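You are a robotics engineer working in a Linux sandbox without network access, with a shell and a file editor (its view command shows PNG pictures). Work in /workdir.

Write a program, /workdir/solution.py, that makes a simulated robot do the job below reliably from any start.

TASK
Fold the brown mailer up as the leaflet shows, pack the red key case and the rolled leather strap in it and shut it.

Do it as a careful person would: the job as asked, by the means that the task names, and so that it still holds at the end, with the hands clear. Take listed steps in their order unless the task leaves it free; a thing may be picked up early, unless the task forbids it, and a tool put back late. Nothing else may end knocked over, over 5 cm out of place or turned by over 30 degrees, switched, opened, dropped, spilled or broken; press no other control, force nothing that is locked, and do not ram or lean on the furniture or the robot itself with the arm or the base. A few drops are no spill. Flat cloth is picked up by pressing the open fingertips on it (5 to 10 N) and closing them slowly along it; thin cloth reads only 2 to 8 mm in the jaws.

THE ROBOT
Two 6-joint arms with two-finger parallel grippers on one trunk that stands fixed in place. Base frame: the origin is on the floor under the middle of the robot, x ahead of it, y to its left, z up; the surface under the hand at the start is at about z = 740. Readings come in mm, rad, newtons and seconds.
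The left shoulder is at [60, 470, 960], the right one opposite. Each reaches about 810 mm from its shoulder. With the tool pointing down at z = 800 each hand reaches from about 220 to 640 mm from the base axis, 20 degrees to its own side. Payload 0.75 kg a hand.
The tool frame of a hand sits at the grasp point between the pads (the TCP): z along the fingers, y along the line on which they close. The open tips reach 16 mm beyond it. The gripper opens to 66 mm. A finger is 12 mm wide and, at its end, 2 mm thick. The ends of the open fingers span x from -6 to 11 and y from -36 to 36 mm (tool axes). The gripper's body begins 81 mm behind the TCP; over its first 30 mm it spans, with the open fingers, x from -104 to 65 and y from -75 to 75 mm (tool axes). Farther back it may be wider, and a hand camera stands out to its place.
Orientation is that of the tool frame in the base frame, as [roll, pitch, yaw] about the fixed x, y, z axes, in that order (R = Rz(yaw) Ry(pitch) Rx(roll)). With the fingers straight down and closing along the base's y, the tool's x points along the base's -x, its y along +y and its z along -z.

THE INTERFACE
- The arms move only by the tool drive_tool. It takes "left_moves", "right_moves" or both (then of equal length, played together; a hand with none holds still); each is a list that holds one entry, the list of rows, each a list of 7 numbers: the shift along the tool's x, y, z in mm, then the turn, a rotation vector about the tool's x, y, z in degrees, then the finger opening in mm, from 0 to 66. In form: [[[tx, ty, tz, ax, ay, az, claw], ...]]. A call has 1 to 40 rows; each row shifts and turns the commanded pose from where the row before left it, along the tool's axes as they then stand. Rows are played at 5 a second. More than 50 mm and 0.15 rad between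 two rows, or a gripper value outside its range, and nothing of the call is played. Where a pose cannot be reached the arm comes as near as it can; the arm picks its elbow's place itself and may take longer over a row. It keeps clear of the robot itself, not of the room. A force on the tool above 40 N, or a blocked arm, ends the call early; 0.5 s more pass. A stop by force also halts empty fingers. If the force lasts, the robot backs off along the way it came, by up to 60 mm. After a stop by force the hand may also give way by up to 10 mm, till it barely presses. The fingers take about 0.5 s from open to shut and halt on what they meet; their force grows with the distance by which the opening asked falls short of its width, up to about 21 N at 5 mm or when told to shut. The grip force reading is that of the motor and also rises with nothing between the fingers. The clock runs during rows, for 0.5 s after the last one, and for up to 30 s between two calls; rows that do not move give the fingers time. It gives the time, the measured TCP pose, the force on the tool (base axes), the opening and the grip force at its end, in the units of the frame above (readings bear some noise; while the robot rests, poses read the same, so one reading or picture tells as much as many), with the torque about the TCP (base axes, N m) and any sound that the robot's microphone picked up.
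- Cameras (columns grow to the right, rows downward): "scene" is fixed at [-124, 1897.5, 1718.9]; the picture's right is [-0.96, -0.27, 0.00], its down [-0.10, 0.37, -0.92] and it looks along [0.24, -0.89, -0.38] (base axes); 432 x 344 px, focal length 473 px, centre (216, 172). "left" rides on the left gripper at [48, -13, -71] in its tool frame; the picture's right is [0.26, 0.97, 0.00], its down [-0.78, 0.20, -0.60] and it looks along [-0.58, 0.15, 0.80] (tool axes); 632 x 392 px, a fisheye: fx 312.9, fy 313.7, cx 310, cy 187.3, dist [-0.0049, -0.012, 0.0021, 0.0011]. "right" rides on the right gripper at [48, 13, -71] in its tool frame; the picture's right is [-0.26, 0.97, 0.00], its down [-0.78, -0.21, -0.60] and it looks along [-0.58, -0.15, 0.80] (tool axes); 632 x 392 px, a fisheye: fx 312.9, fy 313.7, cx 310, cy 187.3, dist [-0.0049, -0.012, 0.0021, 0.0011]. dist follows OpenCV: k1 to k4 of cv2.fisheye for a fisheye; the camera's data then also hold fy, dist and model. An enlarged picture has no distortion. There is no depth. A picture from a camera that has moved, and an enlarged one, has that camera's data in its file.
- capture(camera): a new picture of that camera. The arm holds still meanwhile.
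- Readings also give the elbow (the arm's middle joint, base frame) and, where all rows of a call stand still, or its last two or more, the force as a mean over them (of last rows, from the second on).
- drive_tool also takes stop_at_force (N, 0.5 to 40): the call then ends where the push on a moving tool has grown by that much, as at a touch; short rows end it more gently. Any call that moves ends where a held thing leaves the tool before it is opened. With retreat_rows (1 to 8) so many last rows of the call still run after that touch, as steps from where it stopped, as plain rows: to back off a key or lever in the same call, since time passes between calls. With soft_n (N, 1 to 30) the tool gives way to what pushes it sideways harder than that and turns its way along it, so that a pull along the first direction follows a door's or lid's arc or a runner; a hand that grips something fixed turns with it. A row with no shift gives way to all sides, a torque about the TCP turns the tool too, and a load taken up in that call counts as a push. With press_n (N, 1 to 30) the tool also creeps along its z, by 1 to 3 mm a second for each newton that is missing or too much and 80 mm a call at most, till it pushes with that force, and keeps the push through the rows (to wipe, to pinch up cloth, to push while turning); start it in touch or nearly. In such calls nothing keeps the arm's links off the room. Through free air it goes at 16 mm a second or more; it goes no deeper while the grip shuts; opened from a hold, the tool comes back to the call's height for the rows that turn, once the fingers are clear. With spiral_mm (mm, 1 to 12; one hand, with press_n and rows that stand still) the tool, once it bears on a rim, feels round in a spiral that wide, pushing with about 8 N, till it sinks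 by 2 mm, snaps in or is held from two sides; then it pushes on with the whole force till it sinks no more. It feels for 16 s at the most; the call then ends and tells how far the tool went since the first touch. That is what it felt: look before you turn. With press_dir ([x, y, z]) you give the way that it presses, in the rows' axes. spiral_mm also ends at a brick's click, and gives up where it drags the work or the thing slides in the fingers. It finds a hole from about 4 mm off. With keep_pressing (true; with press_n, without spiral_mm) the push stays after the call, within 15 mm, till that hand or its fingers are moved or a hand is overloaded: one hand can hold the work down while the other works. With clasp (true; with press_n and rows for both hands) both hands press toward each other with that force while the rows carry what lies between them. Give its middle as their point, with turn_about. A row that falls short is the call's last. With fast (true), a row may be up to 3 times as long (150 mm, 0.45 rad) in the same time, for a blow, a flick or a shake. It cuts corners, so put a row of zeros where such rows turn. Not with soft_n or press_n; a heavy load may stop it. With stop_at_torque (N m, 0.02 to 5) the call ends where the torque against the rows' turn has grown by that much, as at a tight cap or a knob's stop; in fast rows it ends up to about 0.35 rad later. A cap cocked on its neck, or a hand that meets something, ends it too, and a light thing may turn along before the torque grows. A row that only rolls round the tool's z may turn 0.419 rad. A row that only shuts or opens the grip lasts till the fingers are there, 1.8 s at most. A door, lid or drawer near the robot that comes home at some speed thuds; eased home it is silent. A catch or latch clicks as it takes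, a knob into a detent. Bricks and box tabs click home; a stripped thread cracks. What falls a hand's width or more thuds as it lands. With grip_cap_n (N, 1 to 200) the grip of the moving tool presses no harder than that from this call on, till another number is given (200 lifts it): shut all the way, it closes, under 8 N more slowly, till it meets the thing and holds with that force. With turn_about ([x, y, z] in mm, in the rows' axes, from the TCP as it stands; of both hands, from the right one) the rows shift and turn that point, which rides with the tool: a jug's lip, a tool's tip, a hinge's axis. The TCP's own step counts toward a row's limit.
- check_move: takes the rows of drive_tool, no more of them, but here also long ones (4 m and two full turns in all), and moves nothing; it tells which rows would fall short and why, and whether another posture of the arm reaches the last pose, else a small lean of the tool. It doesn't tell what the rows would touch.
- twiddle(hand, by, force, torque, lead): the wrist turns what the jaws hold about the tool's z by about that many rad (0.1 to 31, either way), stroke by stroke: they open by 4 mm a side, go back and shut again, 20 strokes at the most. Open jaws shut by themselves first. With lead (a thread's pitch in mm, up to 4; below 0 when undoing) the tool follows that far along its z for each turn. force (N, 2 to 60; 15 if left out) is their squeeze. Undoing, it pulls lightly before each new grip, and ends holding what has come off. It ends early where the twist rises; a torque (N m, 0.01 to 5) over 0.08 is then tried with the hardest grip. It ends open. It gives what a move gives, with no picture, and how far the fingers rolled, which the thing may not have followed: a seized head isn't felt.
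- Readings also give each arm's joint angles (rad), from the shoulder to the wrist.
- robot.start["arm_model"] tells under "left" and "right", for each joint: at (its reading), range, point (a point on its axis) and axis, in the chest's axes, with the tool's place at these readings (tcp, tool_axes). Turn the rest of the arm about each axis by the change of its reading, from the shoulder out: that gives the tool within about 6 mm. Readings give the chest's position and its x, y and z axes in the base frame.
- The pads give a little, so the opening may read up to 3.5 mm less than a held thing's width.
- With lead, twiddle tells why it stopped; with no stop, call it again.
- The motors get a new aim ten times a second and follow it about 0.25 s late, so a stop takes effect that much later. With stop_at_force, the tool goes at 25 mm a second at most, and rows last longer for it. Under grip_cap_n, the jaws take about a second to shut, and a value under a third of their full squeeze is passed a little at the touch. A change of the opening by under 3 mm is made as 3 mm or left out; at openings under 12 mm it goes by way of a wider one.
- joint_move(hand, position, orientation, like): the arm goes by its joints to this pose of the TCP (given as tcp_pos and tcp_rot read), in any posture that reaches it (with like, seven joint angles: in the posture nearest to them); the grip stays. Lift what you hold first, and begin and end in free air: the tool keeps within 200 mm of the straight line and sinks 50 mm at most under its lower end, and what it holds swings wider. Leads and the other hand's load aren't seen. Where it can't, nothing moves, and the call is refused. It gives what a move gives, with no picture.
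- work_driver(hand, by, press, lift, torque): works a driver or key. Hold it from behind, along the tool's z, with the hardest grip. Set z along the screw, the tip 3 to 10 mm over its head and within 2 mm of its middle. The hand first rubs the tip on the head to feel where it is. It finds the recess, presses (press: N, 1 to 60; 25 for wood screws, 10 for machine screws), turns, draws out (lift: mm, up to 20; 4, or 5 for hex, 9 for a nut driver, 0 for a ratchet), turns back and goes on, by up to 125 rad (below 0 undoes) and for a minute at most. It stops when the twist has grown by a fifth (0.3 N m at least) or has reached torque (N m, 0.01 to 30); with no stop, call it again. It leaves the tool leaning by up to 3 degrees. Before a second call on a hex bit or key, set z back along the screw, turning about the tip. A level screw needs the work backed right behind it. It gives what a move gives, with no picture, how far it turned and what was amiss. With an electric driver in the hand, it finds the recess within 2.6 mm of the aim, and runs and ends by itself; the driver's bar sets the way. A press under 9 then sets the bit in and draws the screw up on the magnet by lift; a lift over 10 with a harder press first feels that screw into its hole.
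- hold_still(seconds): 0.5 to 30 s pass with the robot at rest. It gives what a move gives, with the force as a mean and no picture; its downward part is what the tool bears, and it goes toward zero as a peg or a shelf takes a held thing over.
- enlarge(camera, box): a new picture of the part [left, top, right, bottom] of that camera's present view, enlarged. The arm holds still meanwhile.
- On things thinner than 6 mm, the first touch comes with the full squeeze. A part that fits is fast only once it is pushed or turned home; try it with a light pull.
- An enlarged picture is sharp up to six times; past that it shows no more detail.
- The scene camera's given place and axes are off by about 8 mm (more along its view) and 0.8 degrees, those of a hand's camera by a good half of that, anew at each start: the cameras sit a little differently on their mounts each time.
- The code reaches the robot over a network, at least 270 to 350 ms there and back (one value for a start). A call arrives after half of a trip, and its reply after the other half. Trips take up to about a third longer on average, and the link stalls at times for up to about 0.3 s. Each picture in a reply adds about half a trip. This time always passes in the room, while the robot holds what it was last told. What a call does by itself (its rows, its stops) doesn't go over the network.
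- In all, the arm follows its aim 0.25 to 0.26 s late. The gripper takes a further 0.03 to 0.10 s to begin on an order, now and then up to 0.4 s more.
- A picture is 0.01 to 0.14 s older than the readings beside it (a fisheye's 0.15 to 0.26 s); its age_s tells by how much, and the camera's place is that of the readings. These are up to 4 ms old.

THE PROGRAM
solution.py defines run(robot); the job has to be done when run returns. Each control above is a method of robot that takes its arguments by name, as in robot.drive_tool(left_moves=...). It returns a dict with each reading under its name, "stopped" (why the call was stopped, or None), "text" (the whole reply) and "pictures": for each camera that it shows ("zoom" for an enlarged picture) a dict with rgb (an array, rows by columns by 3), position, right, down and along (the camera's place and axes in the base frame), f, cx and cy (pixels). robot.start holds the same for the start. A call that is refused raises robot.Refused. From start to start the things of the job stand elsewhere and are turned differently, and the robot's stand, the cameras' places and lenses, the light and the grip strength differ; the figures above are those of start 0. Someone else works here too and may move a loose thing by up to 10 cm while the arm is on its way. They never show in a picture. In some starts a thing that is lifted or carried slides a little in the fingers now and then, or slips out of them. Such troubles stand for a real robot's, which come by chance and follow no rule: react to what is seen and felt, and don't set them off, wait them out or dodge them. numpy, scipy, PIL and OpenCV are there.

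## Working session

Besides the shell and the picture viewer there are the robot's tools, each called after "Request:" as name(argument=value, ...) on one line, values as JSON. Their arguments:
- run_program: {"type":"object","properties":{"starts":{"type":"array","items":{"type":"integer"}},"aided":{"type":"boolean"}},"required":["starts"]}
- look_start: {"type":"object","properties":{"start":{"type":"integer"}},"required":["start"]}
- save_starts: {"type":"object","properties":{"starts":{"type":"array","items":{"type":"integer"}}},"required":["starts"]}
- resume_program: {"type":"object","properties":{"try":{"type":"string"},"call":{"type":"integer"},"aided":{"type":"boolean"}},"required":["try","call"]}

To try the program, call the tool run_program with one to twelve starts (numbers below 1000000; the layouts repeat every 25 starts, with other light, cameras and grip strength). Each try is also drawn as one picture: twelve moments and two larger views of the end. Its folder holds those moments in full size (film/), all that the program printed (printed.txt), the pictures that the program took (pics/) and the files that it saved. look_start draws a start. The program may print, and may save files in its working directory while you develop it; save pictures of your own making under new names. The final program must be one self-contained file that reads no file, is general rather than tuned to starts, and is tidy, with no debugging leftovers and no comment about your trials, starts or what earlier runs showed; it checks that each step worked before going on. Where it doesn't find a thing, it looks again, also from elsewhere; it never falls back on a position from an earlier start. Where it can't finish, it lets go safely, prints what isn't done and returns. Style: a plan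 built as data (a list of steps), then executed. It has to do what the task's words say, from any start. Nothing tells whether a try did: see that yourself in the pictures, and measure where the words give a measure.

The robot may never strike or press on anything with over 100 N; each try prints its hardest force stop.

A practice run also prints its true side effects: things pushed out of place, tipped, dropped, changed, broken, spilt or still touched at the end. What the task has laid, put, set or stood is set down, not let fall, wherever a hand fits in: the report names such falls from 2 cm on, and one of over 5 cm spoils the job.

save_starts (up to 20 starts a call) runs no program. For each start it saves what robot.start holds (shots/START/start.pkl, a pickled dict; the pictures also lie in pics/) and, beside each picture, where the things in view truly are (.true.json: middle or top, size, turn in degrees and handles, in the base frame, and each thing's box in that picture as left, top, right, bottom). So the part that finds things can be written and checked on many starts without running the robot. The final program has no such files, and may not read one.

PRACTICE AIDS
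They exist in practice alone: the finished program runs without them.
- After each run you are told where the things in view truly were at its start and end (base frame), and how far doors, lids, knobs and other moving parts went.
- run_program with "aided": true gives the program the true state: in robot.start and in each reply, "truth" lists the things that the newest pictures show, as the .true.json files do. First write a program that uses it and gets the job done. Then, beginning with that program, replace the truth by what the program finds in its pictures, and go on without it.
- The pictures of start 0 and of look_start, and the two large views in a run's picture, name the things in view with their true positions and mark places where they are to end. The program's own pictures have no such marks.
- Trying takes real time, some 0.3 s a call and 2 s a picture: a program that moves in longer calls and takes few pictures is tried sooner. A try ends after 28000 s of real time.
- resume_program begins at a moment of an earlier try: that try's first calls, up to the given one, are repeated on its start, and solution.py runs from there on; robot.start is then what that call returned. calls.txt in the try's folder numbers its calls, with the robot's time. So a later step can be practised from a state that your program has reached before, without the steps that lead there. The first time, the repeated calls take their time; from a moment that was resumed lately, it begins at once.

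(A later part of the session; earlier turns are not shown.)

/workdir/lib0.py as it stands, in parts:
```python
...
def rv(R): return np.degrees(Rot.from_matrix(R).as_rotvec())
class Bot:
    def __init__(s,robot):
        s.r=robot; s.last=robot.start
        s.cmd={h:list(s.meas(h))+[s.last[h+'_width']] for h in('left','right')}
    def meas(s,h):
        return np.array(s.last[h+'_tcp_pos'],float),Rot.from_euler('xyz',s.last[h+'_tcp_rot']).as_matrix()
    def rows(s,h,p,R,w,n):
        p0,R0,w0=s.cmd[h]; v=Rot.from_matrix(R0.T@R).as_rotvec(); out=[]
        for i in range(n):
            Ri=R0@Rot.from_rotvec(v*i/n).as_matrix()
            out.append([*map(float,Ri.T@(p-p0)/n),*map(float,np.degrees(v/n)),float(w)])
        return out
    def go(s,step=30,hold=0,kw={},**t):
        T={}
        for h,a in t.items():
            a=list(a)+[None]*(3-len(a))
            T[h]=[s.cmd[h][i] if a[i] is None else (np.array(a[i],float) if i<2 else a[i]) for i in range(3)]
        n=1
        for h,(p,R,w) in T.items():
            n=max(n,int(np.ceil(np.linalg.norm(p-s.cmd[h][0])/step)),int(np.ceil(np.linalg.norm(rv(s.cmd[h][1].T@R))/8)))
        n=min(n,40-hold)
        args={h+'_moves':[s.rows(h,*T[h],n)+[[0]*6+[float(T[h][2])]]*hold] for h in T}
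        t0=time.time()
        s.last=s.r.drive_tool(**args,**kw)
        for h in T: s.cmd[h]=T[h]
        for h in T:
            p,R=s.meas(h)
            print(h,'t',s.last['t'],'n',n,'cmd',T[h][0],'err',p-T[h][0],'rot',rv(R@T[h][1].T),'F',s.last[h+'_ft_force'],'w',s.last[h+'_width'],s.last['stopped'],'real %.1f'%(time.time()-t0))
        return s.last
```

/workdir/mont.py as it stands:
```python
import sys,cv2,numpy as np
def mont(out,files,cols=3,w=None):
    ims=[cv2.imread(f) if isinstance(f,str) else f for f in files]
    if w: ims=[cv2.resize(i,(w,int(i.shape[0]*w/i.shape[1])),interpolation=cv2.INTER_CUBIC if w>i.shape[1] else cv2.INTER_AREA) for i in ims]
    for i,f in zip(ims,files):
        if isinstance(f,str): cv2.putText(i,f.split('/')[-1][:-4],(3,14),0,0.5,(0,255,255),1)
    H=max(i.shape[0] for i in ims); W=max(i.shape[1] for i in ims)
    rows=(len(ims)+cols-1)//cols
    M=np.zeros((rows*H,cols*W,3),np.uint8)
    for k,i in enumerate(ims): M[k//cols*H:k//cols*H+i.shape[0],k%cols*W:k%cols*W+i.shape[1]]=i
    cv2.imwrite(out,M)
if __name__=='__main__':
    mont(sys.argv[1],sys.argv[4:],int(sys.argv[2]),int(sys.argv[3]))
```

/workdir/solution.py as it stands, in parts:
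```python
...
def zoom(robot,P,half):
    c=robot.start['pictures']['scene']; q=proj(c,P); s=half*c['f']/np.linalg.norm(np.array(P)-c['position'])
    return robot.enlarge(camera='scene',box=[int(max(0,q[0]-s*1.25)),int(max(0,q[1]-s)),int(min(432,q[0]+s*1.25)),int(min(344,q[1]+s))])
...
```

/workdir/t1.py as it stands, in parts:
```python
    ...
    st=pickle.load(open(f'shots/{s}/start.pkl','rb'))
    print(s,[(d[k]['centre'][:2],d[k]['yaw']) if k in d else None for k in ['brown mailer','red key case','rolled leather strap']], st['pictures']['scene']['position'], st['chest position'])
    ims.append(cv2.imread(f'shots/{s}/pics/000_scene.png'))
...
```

Request:
run_program(starts=[11,13], aided=true)

```text
start 11: the program ran to its end; ended at 9 s after 11 calls; force stops 0; side effects: none; picture: runs/005_start11/film.png
truly, at the start (base frame, mm): brown mailer middle [332.0, -81.0, 741.0], turned -86.0 degrees; red key case middle [400.0, -377.0, 748.0], turned -122.0 degrees; brown mailer inside top [336.0, -81.0, 743.0], turned -86.0 degrees; rolled leather strap middle [370.0, 283.0, 751.0], turned -90.0 degrees; brown mailer left outer wall middle [324.0, 39.0, 741.0], turned to -0.0 degrees (shut 90.0, open 0.0); brown mailer left wall top middle [322.0, 74.0, 741.0], turned to 0.0 degrees (shut 90.0, open 0.0); brown mailer left back ear middle [409.0, 33.0, 741.0], turned to 0.0 degrees (shut 90.0, open 0.0); brown mailer left inner wall middle [320.0, 108.0, 741.0], turned to 0.0 degrees (shut 90.0, open 0.0); brown mailer right inner wall middle [344.0, -270.0, 741.0], turned to 0.0 degrees (shut 90.0, open 0.0); brown mailer left front ear middle [241.0, 22.0, 741.0], turned to -0.0 degrees (shut 90.0, open 0.0); brown mailer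 right wall top middle [342.0, -235.0, 741.0], turned to 0.0 degrees (shut 90.0, open 0.0); brown mailer back wall middle [417.0, -75.0, 741.0], turned to -0.0 degrees (shut 90.0, open 0.0); brown mailer right outer wall middle [339.0, -201.0, 741.0], turned to -0.0 degrees (shut 90.0, open 0.0); brown mailer left lid wing middle [495.0, 30.0, 741.0], turned to 0.0 degrees (shut 90.0, open 0.0); brown mailer right back ear middle [423.0, -184.0, 741.0], turned to 0.0 degrees (shut 90.0, open 0.0); brown mailer front wall middle [247.0, -86.0, 741.0], turned to 0.0 degrees (shut 90.0, open 0.0)
truly, at the end (base frame, mm): brown mailer middle [332.0, -81.0, 741.0], turned -86.0 degrees; red key case middle [400.0, -377.0, 748.0], turned -122.0 degrees; brown mailer inside top [336.0, -81.0, 743.0], turned -86.0 degrees; rolled leather strap middle [370.0, 283.0, 751.0], turned -90.0 degrees; brown mailer right inner wall middle [344.0, -270.0, 741.0], turned to 0.0 degrees (shut 90.0, open 0.0); brown mailer right wall top middle [342.0, -235.0, 741.0], turned to 0.0 degrees (shut 90.0, open 0.0); brown mailer left inner wall middle [320.0, 108.0, 741.0], turned to 0.0 degrees (shut 90.0, open 0.0); brown mailer right outer wall middle [339.0, -201.0, 741.0], turned to -0.0 degrees (shut 90.0, open 0.0); brown mailer left wall top middle [322.0, 74.0, 741.0], turned to 0.0 degrees (shut 90.0, open 0.0); brown mailer right front ear middle [255.0, -195.0, 741.0], turned to -0.0 degrees (shut 90.0, open 0.0); brown mailer right back ear middle [423.0, -184.0, 741.0], turned to 0.0 degrees (shut 90.0, open 0.0); brown mailer left outer wall middle [324.0, 39.0, 741.0], turned to -0.0 degrees (shut 90.0, open 0.0)
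truly, parts that move: brown mailer left outer wall turns from 90 (shut) to 0 (open) degrees: -0 at the start, -0 to -0 on the way, -0 at the end; brown mailer left wall top turns from 90 (shut) to 0 (open) degrees: 0 at the start, 0 to 0 on the way, 0 at the end; brown mailer left back ear turns from 90 (shut) to 0 (open) degrees: 0 at the start, 0 to 0 on the way, 0 at the end; brown mailer left inner wall turns from 90 (shut) to 0 (open) degrees: 0 at the start, 0 to 0 on the way, 0 at the end; brown mailer right inner wall turns from 90 (shut) to 0 (open) degrees: 0 at the start, 0 to 0 on the way, 0 at the end; brown mailer left front ear turns from 90 (shut) to 0 (open) degrees: -0 at the start, -0 to -0 on the way, -0 at the end; brown mailer right wall top turns from 90 (shut) to 0 (open) degrees: 0 at the start, 0 to 0 on the way, 0 at the end; brown mailer back wall turns from 90 (shut) to 0 (open) degrees: -0 at the start, -0 to -0 on the way, -0 at the end
left t 3.1 n 12 cmd [ 300.  400. 1000.] err [ 0.6 -0.7 -0.2] rot [-0.61 -0.06  0.26] F [6.7, -2.6, 1.0] w 65.9 None real 3.6
right t 3.1 n 12 cmd [ 300. -520. 1000.] err [ 2.3  0.1 -0.1] rot [ 0.49 -0.12 -0.21] F [6.8, -1.7, 0.6] w 65.9 None real 3.6
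[{'name': 'brown mailer', 'centre': [332.0, -81.0, 741.0], 'size': [176.0, 108.0, 3.0], 'yaw': -86.0, 'tilt': 0, 'foot_top_z': [740.0, 743.0]}, {'name': 'red key case', 'centre': [400.0, -377.0, 748.0], 'size': [85.0, 46.0, 16.0], 'yaw': -122.0, 'tilt': 0, 'foot_top_z': [740.0, 756.0]}, {'name': 'brown mailer inside', 'top': [336.0, -81.0, 743.0], 'size': [132.0, 81.0], 'yaw': -86.0}, {'name': 'rolled leather strap', 'centre': [370.0, 283.0, 751.0], 'size': [54.0, 54.0, 22.0], 'yaw': -90.0, 'tilt': 0, 'foot_top_z': [740.0, 762.0]}, {'name': 'brown mailer right inner wall', 'centre': [344.0, -270.0, 741.0], 'handles': [[345.0, -293.0, 741.0]], 'moves': 'turns', 'axis': [-1.0, -0.06, 0.0], 'pivot': [342.0, -239.0, 741.0], 'now': 0.0, 'shut_open': [90.0, 0.0]}, {'name': 'brown mailer right wall top', 'centre': [342.0, -235.0, 741.0], 'moves': 'turns', 'axis': [-1.0, -0.06, 0.0], 'pivot': [341.0, -232.0, 741.0], 'now': 0.0, 'shut_open': [90.0, 0.0]}, {'name': 'brown mailer left inner wall', 'centre': [320.0, 108.0, 741.0], 'handles': [[318.0, 131.0, 741.0]], 'moves': 'turns', 'axis': [1.0, 0.06, 0.0], 'pivot': [322.0, 77.0, 741.0], 'now': 0.0, 'shut_open': [90.0, 0.0]}, {'name': 'brown mailer right outer wall', 'centre': [339.0, -201.0, 741.0], 'moves': 'turns', 'axis': [-1.0, -0.06, 0.0], 'pivot': [337.0, -169.0, 741.0], 'now': -0.0, 'shut_open': [90.0, 0.0]}, {'name': 'brown mailer left wall top', 'centre': [322.0, 74.0, 741.0], 'moves': 'turns', 'axis': [1.0, 0.06, 0.0], 'pivot': [322.0, 70.0, 741.0], 'now': 0.0, 'shut_open': [90.0, 0.0]}, {'name': 'brown mailer right front ear', 'centre': [255.0, -195.0, 741.0], 'handles': [[260.0, -213.0, 741.0]], 'moves': 'turns', 'axis': [-1.0, -0.06, 0.0], 'pivot': [251.0, -171.0, 741.0], 'now': -0.0, 'shut_open': [90.0, 0.0]}, {'name':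 'brown mailer right back ear', 'centre': [423.0, -184.0, 741.0], 'handles': [[420.0, -202.0, 741.0]], 'moves': 'turns', 'axis': [-1.0, -0.06, 0.0], 'pivot': [423.0, -160.0, 741.0], 'now': 0.0, 'shut_open': [90.0, 0.0]}, {'name': 'brown mailer left outer wall', 'centre': [324.0, 39.0, 741.0], 'moves': 'turns', 'axis': [1.0, 0.06, 0.0], 'pivot': [326.0, 7.0, 741.0], 'now': -0.0, 'shut_open': [90.0, 0.0]}]

start 13: the program ran to its end; ended at 16 s after 11 calls; force stops 0; side effects: none; picture: runs/005_start13/film.png
truly, at the start (base frame, mm): brown mailer middle [320.0, -93.0, 741.0], turned -85.0 degrees; red key case middle [383.0, -435.0, 748.0], turned 19.0 degrees; brown mailer inside top [324.0, -93.0, 743.0], turned -85.0 degrees; rolled leather strap middle [370.0, 283.0, 751.0], turned -90.0 degrees; brown mailer right inner wall middle [337.0, -281.0, 741.0], turned to 0.0 degrees (shut 90.0, open 0.0); brown mailer right wall top middle [334.0, -247.0, 741.0], turned to 0.0 degrees (shut 90.0, open 0.0); brown mailer right outer wall middle [331.0, -213.0, 741.0], turned to -0.0 degrees (shut 90.0, open 0.0); brown mailer right back ear middle [414.0, -193.0, 741.0], turned to 0.0 degrees (shut 90.0, open 0.0); brown mailer left back ear middle [393.0, 23.0, 741.0], turned to 0.0 degrees (shut 90.0, open 0.0); brown mailer left outer wall middle [308.0, 26.0, 741.0], turned to -0.0 degrees (shut 90.0, open 0.0); brown mailer left wall top middle [305.0, 61.0, 741.0], turned to 0.0 degrees (shut 90.0, open 0.0); brown mailer right front ear middle [246.0, -209.0, 741.0], turned to -0.0 degrees (shut 90.0, open 0.0); brown mailer left inner wall middle [302.0, 95.0, 741.0], turned to 0.0 degrees (shut 90.0, open 0.0); brown mailer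 left lid wing middle [479.0, 23.0, 741.0], turned to 0.0 degrees (shut 90.0, open 0.0); brown mailer back wall middle [405.0, -85.0, 741.0], turned to -0.0 degrees (shut 90.0, open 0.0); brown mailer left front ear middle [226.0, 7.0, 741.0], turned to -0.0 degrees (shut 90.0, open 0.0)
truly, at the end (base frame, mm): brown mailer middle [320.0, -93.0, 741.0], turned -85.0 degrees; red key case middle [383.0, -435.0, 748.0], turned 19.0 degrees; brown mailer inside top [324.0, -93.0, 743.0], turned -85.0 degrees; rolled leather strap middle [370.0, 283.0, 751.0], turned -90.0 degrees; brown mailer right inner wall middle [337.0, -281.0, 741.0], turned to 0.0 degrees (shut 90.0, open 0.0); brown mailer left inner wall middle [302.0, 95.0, 741.0], turned to 0.0 degrees (shut 90.0, open 0.0); brown mailer right wall top middle [334.0, -247.0, 741.0], turned to 0.0 degrees (shut 90.0, open 0.0); brown mailer left wall top middle [305.0, 61.0, 741.0], turned to 0.0 degrees (shut 90.0, open 0.0); brown mailer right outer wall middle [331.0, -213.0, 741.0], turned to -0.0 degrees (shut 90.0, open 0.0); brown mailer right front ear middle [246.0, -209.0, 741.0], turned to -0.0 degrees (shut 90.0, open 0.0); brown mailer left outer wall middle [308.0, 26.0, 741.0], turned to -0.0 degrees (shut 90.0, open 0.0); brown mailer right back ear middle [414.0, -193.0, 741.0], turned to 0.0 degrees (shut 90.0, open 0.0); brown mailer left back ear middle [393.0, 23.0, 741.0], turned to 0.0 degrees (shut 90.0, open 0.0); brown mailer left front ear middle [226.0, 7.0, 741.0], turned to -0.0 degrees (shut 90.0, open 0.0); brown mailer left lid wing middle [479.0, 23.0, 741.0], turned to 0.0 degrees (shut 90.0, open 0.0); brown mailer right lid wing middle [498.0, -177.0, 741.0], turned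 to 0.0 degrees (shut 90.0, open 0.0)
truly, parts that move: brown mailer right inner wall turns from 90 (shut) to 0 (open) degrees: 0 at the start, 0 to 0 on the way, 0 at the end; brown mailer right wall top turns from 90 (shut) to 0 (open) degrees: 0 at the start, 0 to 0 on the way, 0 at the end; brown mailer right outer wall turns from 90 (shut) to 0 (open) degrees: -0 at the start, -0 to -0 on the way, -0 at the end; brown mailer right back ear turns from 90 (shut) to 0 (open) degrees: 0 at the start, 0 to 0 on the way, 0 at the end; brown mailer left back ear turns from 90 (shut) to 0 (open) degrees: 0 at the start, 0 to 0 on the way, 0 at the end; brown mailer left outer wall turns from 90 (shut) to 0 (open) degrees: -0 at the start, -0 to -0 on the way, -0 at the end; brown mailer left wall top turns from 90 (shut) to 0 (open) degrees: 0 at the start, 0 to 0 on the way, 0 at the end; brown mailer right front ear turns from 90 (shut) to 0 (open) degrees: -0 at the start, -0 to -0 on the way, -0 at the end
left t 2.9 n 11 cmd [330. 330. 900.] err [ 0.3 -4.6 -2.6] rot [-0.43  0.52 -0.02] F [7.9, -3.8, -1.2] w 66.0 None real 2.2
right t 2.9 n 11 cmd [ 300. -400. 1000.] err [ 2.1  1.6 -0.3] rot [ 0.09  0.23 -0.09] F [7.6, 3.5, 2.6] w 66.0 None real 2.2
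left t 5.0 n 3 cmd [330. 330. 900.] err [-2.3 -0.4 -0.4] rot [-0.92 -0.29  0.09] F [-6.1, 4.6, 0.0] w 66.0 None real 1.8
left t 8.0 n 1 cmd [330. 330. 900.] err [-1.6 -0.9  0.1] rot [-1.03 -0.29  0.03] F [-4.5, 2.0, -0.7] w 0.0 None real 1.8
left t 12.2 n 12 cmd [330. 330. 900.] err [-1.8 -0.8  0.3] rot [-0.78 -0.09 -0.16] F [-3.5, 2.4, 0.8] w 66.0 None real 2.7
left t 15.2 n 1 cmd [330. 330. 900.] err [-1.5 -1.   0.4] rot [-0.89 -0.09 -0.16] F [-4.0, 2.4, 0.3] w 0.0 None real 1.6
```

```bash
cd /workdir; ls runs/005_start11/pics/*.png runs/005_start13/pics/*.png | tr '\n' ' '; cat > t3.py <<'E'
import json,glob,cv2,numpy as np
from mont import mont
fs=sorted(glob.glob('runs/005_start11/pics/*zoom.png'))
a=np.radians(3.7); c0=np.array([332,-81.])
S=3.0
us=np.arange(300,-140,-1/S); vs=np.arange(240,-240,-1/S)
U,V=np.meshgrid(us,vs,indexing='ij')
P=np.stack([c0[0]+U*np.cos(a)-V*np.sin(a),c0[1]+U*np.sin(a)+V*np.cos(a),U*0+743],-1)
out=None;best=np.full(U.shape,1e9)
for k,f in enumerate(fs[:7]):
    c=json.load(open(f[:-3]+'json')); d=P-c['position']
    z=d@c['along']; x=c['cx']+c['f']*(d@c['right'])/z; y=c['cy']+c['f']*(d@c['down'])/z
    im=cv2.remap(cv2.imread(f),x.astype('f4'),y.astype('f4'),cv2.INTER_CUBIC)
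    m=np.maximum(abs(x-216)/214,abs(y-172)/170); m=np.where(m<1,m+(5 if k==0 else 0),1e9)
    if out is None: out=im.copy()
    out[m<best]=im[m<best]; best=np.minimum(best,m)
cv2.imwrite('pics/blank_raw.png',out)
for u in range(-140,301,20):
    r=int((300-u)*S); cv2.line(out,(0,r),(12,r),(0,0,255),1); cv2.putText(out,str(u),(14,r+4),0,0.4,(0,0,255))
for v in range(-240,241,20):
    r=int((240-v)*S); cv2.line(out,(r,0),(r,12),(0,0,255),1); cv2.putText(out,str(v),(r-12,24),0,0.4,(0,0,255))
cv2.imwrite('pics/blank.png',out)
mont('pics/m.png',sorted(glob.glob('runs/005_start13/pics/*zoom.png'))+fs[7:],4,450)
E
python3 t3.py
```

```text
runs/005_start11/pics/000_left.png runs/005_start11/pics/000_right.png runs/005_start11/pics/000_scene.png runs/005_start11/pics/002_scene.png runs/005_start11/pics/003_zoom.png runs/005_start11/pics/004_zoom.png runs/005_start11/pics/005_zoom.png runs/005_start11/pics/006_zoom.png runs/005_start11/pics/007_zoom.png runs/005_start11/pics/008_zoom.png runs/005_start11/pics/009_zoom.png runs/005_start11/pics/010_zoom.png runs/005_start11/pics/011_zoom.png runs/005_start13/pics/000_left.png runs/005_start13/pics/000_right.png runs/005_start13/pics/000_scene.png runs/005_start13/pics/003_zoom.png runs/005_start13/pics/005_zoom.png runs/005_start13/pics/007_zoom.png runs/005_start13/pics/010_zoom.png runs/005_start13/pics/011_zoom.png runs/005_start13/pics/013_zoom.png 
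```

View /workdir/pics/blank.png

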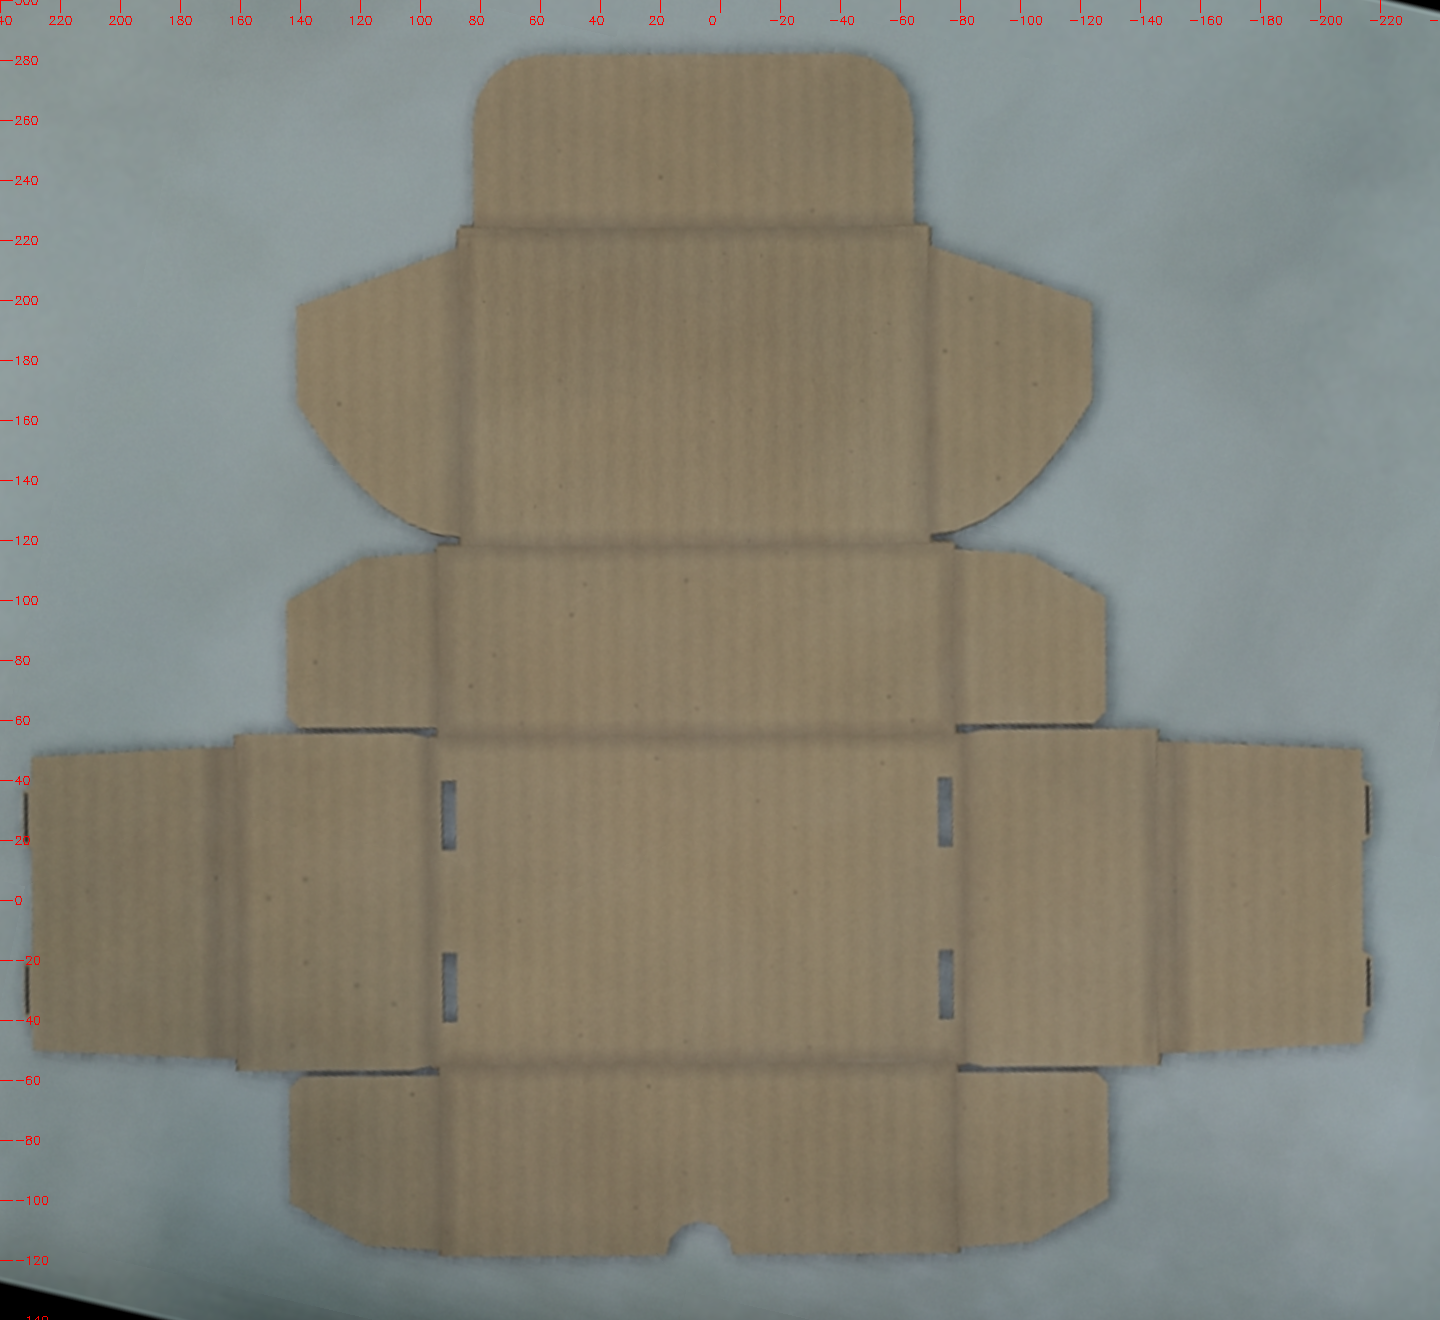

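View /workdir/pics/m.png

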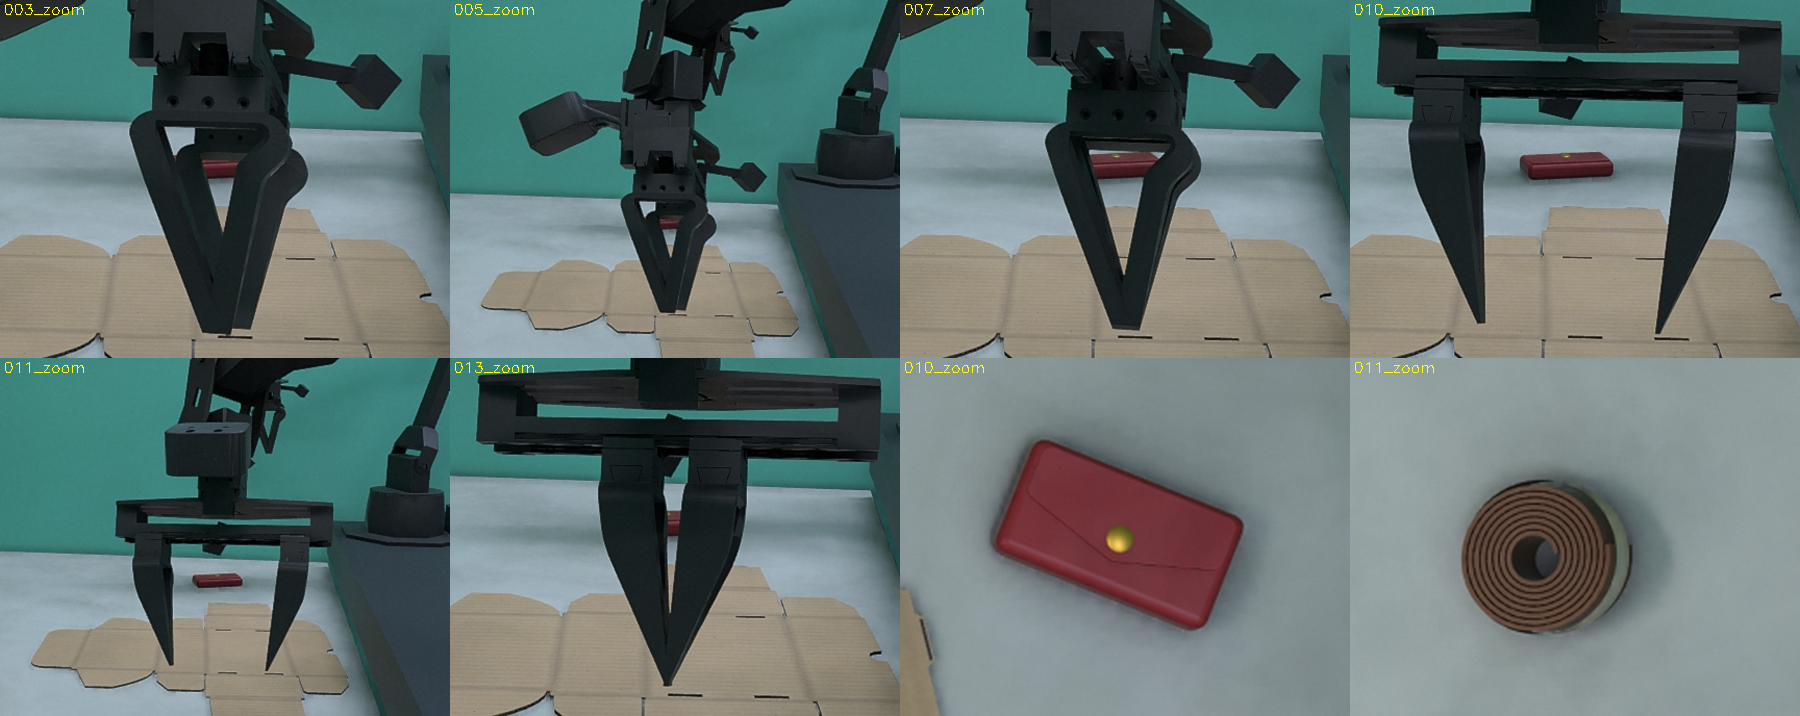

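```bash
cd /workdir
cat > kin.py <<'E'
import numpy as np
from scipy.spatial.transform import Rotation as Rot
np.set_printoptions(precision=2,suppress=True,linewidth=200)
DOWN=np.diag([-1.,1.,-1.])
def rz(a): return Rot.from_euler('z',a,degrees=True).as_matrix()
def ry(a): return Rot.from_euler('y',a,degrees=True).as_matrix()
def rx(a): return Rot.from_euler('x',a,degrees=True).as_matrix()
def rv(R): return np.degrees(Rot.from_matrix(R).as_rotvec())
class Arm:
    def __init__(s,m):
        k=[0,1,3,4,5,6]
        s.at=np.array(m['at'])[k]; s.rng=np.array(m['range'])[k]
        s.pt=np.array(m['point'])[k]+[0,0,960]; s.ax=np.array(m['axis'])[k]; s.ax/=np.linalg.norm(s.ax,axis=1)[:,None]
        s.p=np.array(m['tcp'])+[0,0,960]; s.R=Rot.from_matrix(np.array(m['tool_axes']).T).as_matrix()
    def fk(s,q,full=False):
        R=np.eye(3); t=np.zeros(3); P=[];A=[]
        for i in range(6):
            P.append(R@s.pt[i]+t); A.append(R@s.ax[i])
            Q=Rot.from_rotvec(s.ax[i]*(q[i]-s.at[i])).as_matrix()
            t=t+R@(s.pt[i]-Q@s.pt[i]); R=R@Q
        p=R@s.p+t
        if not full: return p,R@s.R
        P=np.array(P);A=np.array(A)
        return p,R@s.R,np.vstack([np.cross(A,p-P).T,A.T]),P
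    def ik(s,p,R,q):
        q=np.array(q,float)
        for i in range(60):
            p0,R0,J,_=s.fk(q,True)
            e=np.r_[p-p0,200*Rot.from_matrix(R@R0.T).as_rotvec()]; J=J*np.array([1,1,1,200,200,200])[:,None]
            if np.linalg.norm(e)<0.05: break
            d=np.linalg.solve(J.T@J+30*np.eye(6),J.T@e); d*=min(1,0.3/np.abs(d).max())
            q=np.clip(q+d,s.rng[:,0],s.rng[:,1]); q[2]=max(q[2],0.2)
        return q,np.linalg.norm(e)
def q6(r,h): return np.array(r[h+'_joint angles'])[[0,1,3,4,5,6]]
def aim(az,tilt,roll=0):
    """tool pointing towards azimuth az, tilted from straight down by tilt; roll 0: hand camera underneath"""
    return rz(az)@ry(-tilt)@rz(roll)@DOWN
def reach(h,p,R):
    return np.linalg.norm(np.array(p)-200*R[:,2]-[60,470 if h=='left' else -470,960])
E
cat kin.py lib0.py > solution.py; cat >> solution.py <<'E'
def run(robot):
    b=Bot(robot); log=[]
    T={t['name']:t for t in robot.start['truth']}
    c=np.array(T['brown mailer']['centre'])
    rng=np.random.default_rng(1)
    for h,o,sg in (('right','left',-1),('left','right',1)):
        b.go(**{o:([300,-sg*330,1000],DOWN,66),h:([300,sg*200,950],DOWN,66)})
        n=0
        while n<14:
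            R=aim(-sg*rng.uniform(20,110),rng.uniform(0,55),rng.uniform(-90,90)) if n%2 else aim(rng.uniform(-60,60),rng.uniform(-15,20),0)
            cam=np.array([-0.58,0.15*sg,0.8]); d=R@cam
            if d[2]>-0.55: continue
            p=np.array([c[0]+rng.uniform(-60,140),c[1]+rng.uniform(-100,160),rng.uniform(790,900)])
            cp=p+R@[48,-13*sg,-71]; hit=cp+d*(743-cp[2])/d[2]
            if np.linalg.norm(hit[:2]-c[:2]-[90,0])>120 or reach(h,p,R)>585: continue
            b.go(**{h:(p,R,66)},hold=1)
            r=robot.capture(camera=h); log.append((h,b.cmd[h],b.last,r['pictures'][h])); n+=1
    pickle.dump((robot.start,log),open('log.pkl','wb'))
E
sed -i "s/^            print(h,'t'/            if VERB: print(h,'t'/; s/^class Bot/VERB=0\nclass Bot/" solution.py
```

```text
(no output)
```

Request:
run_program(starts=[0,11], aided=true)

```text
start 0: the program ran to its end; ended at 103 s after 58 calls; force stops 0; side effects: none; picture: runs/006_start0/film.png
truly, at the start (base frame, mm): brown mailer middle [321.0, -48.0, 741.0], turned -89.0 degrees; red key case middle [351.0, -379.0, 748.0], turned 94.0 degrees; brown mailer inside top [325.0, -48.0, 743.0], turned -89.0 degrees; rolled leather strap middle [370.0, 283.0, 751.0], turned -90.0 degrees; brown mailer right inner wall middle [324.0, -237.0, 741.0], turned to 0.0 degrees (shut 90.0, open 0.0); brown mailer right wall top middle [323.0, -203.0, 741.0], turned to 0.0 degrees (shut 90.0, open 0.0); brown mailer right back ear middle [407.0, -155.0, 741.0], turned to 0.0 degrees (shut 90.0, open 0.0); brown mailer left front ear middle [234.0, 59.0, 741.0], turned to -0.0 degrees (shut 90.0, open 0.0); brown mailer left wall top middle [318.0, 107.0, 741.0], turned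 to 0.0 degrees (shut 90.0, open 0.0); brown mailer left outer wall middle [318.0, 72.0, 741.0], turned to -0.0 degrees (shut 90.0, open 0.0); brown mailer left inner wall middle [317.0, 141.0, 741.0], turned to 0.0 degrees (shut 90.0, open 0.0); brown mailer right outer wall middle [323.0, -168.0, 741.0], turned to -0.0 degrees (shut 90.0, open 0.0); brown mailer right lid wing middle [492.0, -145.0, 741.0], turned to 0.0 degrees (shut 90.0, open 0.0); brown mailer left back ear middle [403.0, 62.0, 741.0], turned to 0.0 degrees (shut 90.0, open 0.0); brown mailer front wall middle [235.0, -50.0, 741.0], turned to 0.0 degrees (shut 90.0, open 0.0); brown mailer right front ear middle [238.0, -158.0, 741.0], turned to -0.0 degrees (shut 90.0, open 0.0)
truly, at the end (base frame, mm): brown mailer middle [321.0, -48.0, 741.0], turned -89.0 degrees; red key case middle [351.0, -379.0, 748.0], turned 94.0 degrees; brown mailer inside top [325.0, -48.0, 743.0], turned -89.0 degrees; rolled leather strap middle [370.0, 283.0, 751.0], turned -90.0 degrees; brown mailer right front ear middle [238.0, -158.0, 741.0], turned to -0.0 degrees (shut 90.0, open 0.0); brown mailer front wall middle [235.0, -50.0, 741.0], turned to 0.0 degrees (shut 90.0, open 0.0); brown mailer right outer wall middle [323.0, -168.0, 741.0], turned to -0.0 degrees (shut 90.0, open 0.0); brown mailer right wall top middle [323.0, -203.0, 741.0], turned to 0.0 degrees (shut 90.0, open 0.0); brown mailer right inner wall middle [324.0, -237.0, 741.0], turned to 0.0 degrees (shut 90.0, open 0.0); brown mailer right back ear middle [407.0, -155.0, 741.0], turned to 0.0 degrees (shut 90.0, open 0.0); brown mailer back wall middle [406.0, -47.0, 741.0], turned to -0.0 degrees (shut 90.0, open 0.0); brown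 mailer left front ear middle [234.0, 59.0, 741.0], turned to -0.0 degrees (shut 90.0, open 0.0); brown mailer left outer wall middle [318.0, 72.0, 741.0], turned to -0.0 degrees (shut 90.0, open 0.0); brown mailer left wall top middle [318.0, 107.0, 741.0], turned to 0.0 degrees (shut 90.0, open 0.0); brown mailer left back ear middle [403.0, 62.0, 741.0], turned to 0.0 degrees (shut 90.0, open 0.0); brown mailer right lid wing middle [492.0, -145.0, 741.0], turned to 0.0 degrees (shut 90.0, open 0.0)
truly, parts that move: brown mailer right inner wall turns from 90 (shut) to 0 (open) degrees: 0 at the start, 0 to 0 on the way, 0 at the end; brown mailer right wall top turns from 90 (shut) to 0 (open) degrees: 0 at the start, 0 to 0 on the way, 0 at the end; brown mailer right back ear turns from 90 (shut) to 0 (open) degrees: 0 at the start, 0 to 0 on the way, 0 at the end; brown mailer left front ear turns from 90 (shut) to 0 (open) degrees: -0 at the start, -0 to -0 on the way, -0 at the end; brown mailer left wall top turns from 90 (shut) to 0 (open) degrees: 0 at the start, 0 to 0 on the way, 0 at the end; brown mailer left outer wall turns from 90 (shut) to 0 (open) degrees: -0 at the start, -0 to -0 on the way, -0 at the end; brown mailer left inner wall turns from 90 (shut) to 0 (open) degrees: 0 at the start, 0 to 0 on the way, 0 at the end; brown mailer right outer wall turns from 90 (shut) to 0 (open) degrees: -0 at the start, -0 to -0 on the way, -0 at the end

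start 11: the program ran to its end; ended at 89 s after 58 calls; force stops 0; side effects: none; picture: runs/006_start11/film.png
truly, at the start (base frame, mm): brown mailer middle [332.0, -81.0, 741.0], turned -86.0 degrees; red key case middle [400.0, -377.0, 748.0], turned -122.0 degrees; brown mailer inside top [336.0, -81.0, 743.0], turned -86.0 degrees; rolled leather strap middle [370.0, 283.0, 751.0], turned -90.0 degrees; brown mailer left outer wall middle [324.0, 39.0, 741.0], turned to -0.0 degrees (shut 90.0, open 0.0); brown mailer left wall top middle [322.0, 74.0, 741.0], turned to 0.0 degrees (shut 90.0, open 0.0); brown mailer left back ear middle [409.0, 33.0, 741.0], turned to 0.0 degrees (shut 90.0, open 0.0); brown mailer left inner wall middle [320.0, 108.0, 741.0], turned to 0.0 degrees (shut 90.0, open 0.0); brown mailer right inner wall middle [344.0, -270.0, 741.0], turned to 0.0 degrees (shut 90.0, open 0.0); brown mailer left front ear middle [241.0, 22.0, 741.0], turned to -0.0 degrees (shut 90.0, open 0.0); brown mailer right wall top middle [342.0, -235.0, 741.0], turned to 0.0 degrees (shut 90.0, open 0.0); brown mailer back wall middle [417.0, -75.0, 741.0], turned to -0.0 degrees (shut 90.0, open 0.0); brown mailer right outer wall middle [339.0, -201.0, 741.0], turned to -0.0 degrees (shut 90.0, open 0.0); brown mailer left lid wing middle [495.0, 30.0, 741.0], turned to 0.0 degrees (shut 90.0, open 0.0); brown mailer right back ear middle [423.0, -184.0, 741.0], turned to 0.0 degrees (shut 90.0, open 0.0); brown mailer front wall middle [247.0, -86.0, 741.0], turned to 0.0 degrees (shut 90.0, open 0.0)
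truly, at the end (base frame, mm): brown mailer middle [332.0, -81.0, 741.0], turned -86.0 degrees; red key case middle [400.0, -377.0, 748.0], turned -122.0 degrees; brown mailer inside top [336.0, -81.0, 743.0], turned -86.0 degrees; rolled leather strap middle [370.0, 283.0, 751.0], turned -90.0 degrees; brown mailer left back ear middle [409.0, 33.0, 741.0], turned to 0.0 degrees (shut 90.0, open 0.0); brown mailer left lid wing middle [495.0, 30.0, 741.0], turned to 0.0 degrees (shut 90.0, open 0.0); brown mailer left outer wall middle [324.0, 39.0, 741.0], turned to -0.0 degrees (shut 90.0, open 0.0); brown mailer left wall top middle [322.0, 74.0, 741.0], turned to 0.0 degrees (shut 90.0, open 0.0); brown mailer left inner wall middle [320.0, 108.0, 741.0], turned to 0.0 degrees (shut 90.0, open 0.0); brown mailer back wall middle [417.0, -75.0, 741.0], turned to -0.0 degrees (shut 90.0, open 0.0); brown mailer lid middle [501.0, -70.0, 741.0], turned to -0.0 degrees (shut 90.0, open 0.0); brown mailer tuck flap middle [581.0, -65.0, 741.0], turned to -0.0 degrees (shut 90.0, open 0.0); brown mailer left front ear middle [241.0, 22.0, 741.0], turned to -0.0 degrees (shut 90.0, open 0.0); brown mailer front wall middle [247.0, -86.0, 741.0], turned to 0.0 degrees (shut 90.0, open 0.0); brown mailer right lid wing middle [507.0, -170.0, 741.0], turned to 0.0 degrees (shut 90.0, open 0.0); brown mailer right back ear middle [423.0, -184.0, 741.0], turned to 0.0 degrees (shut 90.0, open 0.0)
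truly, parts that move: brown mailer left outer wall turns from 90 (shut) to 0 (open) degrees: -0 at the start, -0 to -0 on the way, -0 at the end; brown mailer left wall top turns from 90 (shut) to 0 (open) degrees: 0 at the start, 0 to 0 on the way, 0 at the end; brown mailer left back ear turns from 90 (shut) to 0 (open) degrees: 0 at the start, 0 to 0 on the way, 0 at the end; brown mailer left inner wall turns from 90 (shut) to 0 (open) degrees: 0 at the start, 0 to 0 on the way, 0 at the end; brown mailer right inner wall turns from 90 (shut) to 0 (open) degrees: 0 at the start, 0 to 0 on the way, 0 at the end; brown mailer left front ear turns from 90 (shut) to 0 (open) degrees: -0 at the start, -0 to -0 on the way, -0 at the end; brown mailer right wall top turns from 90 (shut) to 0 (open) degrees: 0 at the start, 0 to 0 on the way, 0 at the end; brown mailer back wall turns from 90 (shut) to 0 (open) degrees: -0 at the start, -0 to -0 on the way, -0 at the end
```

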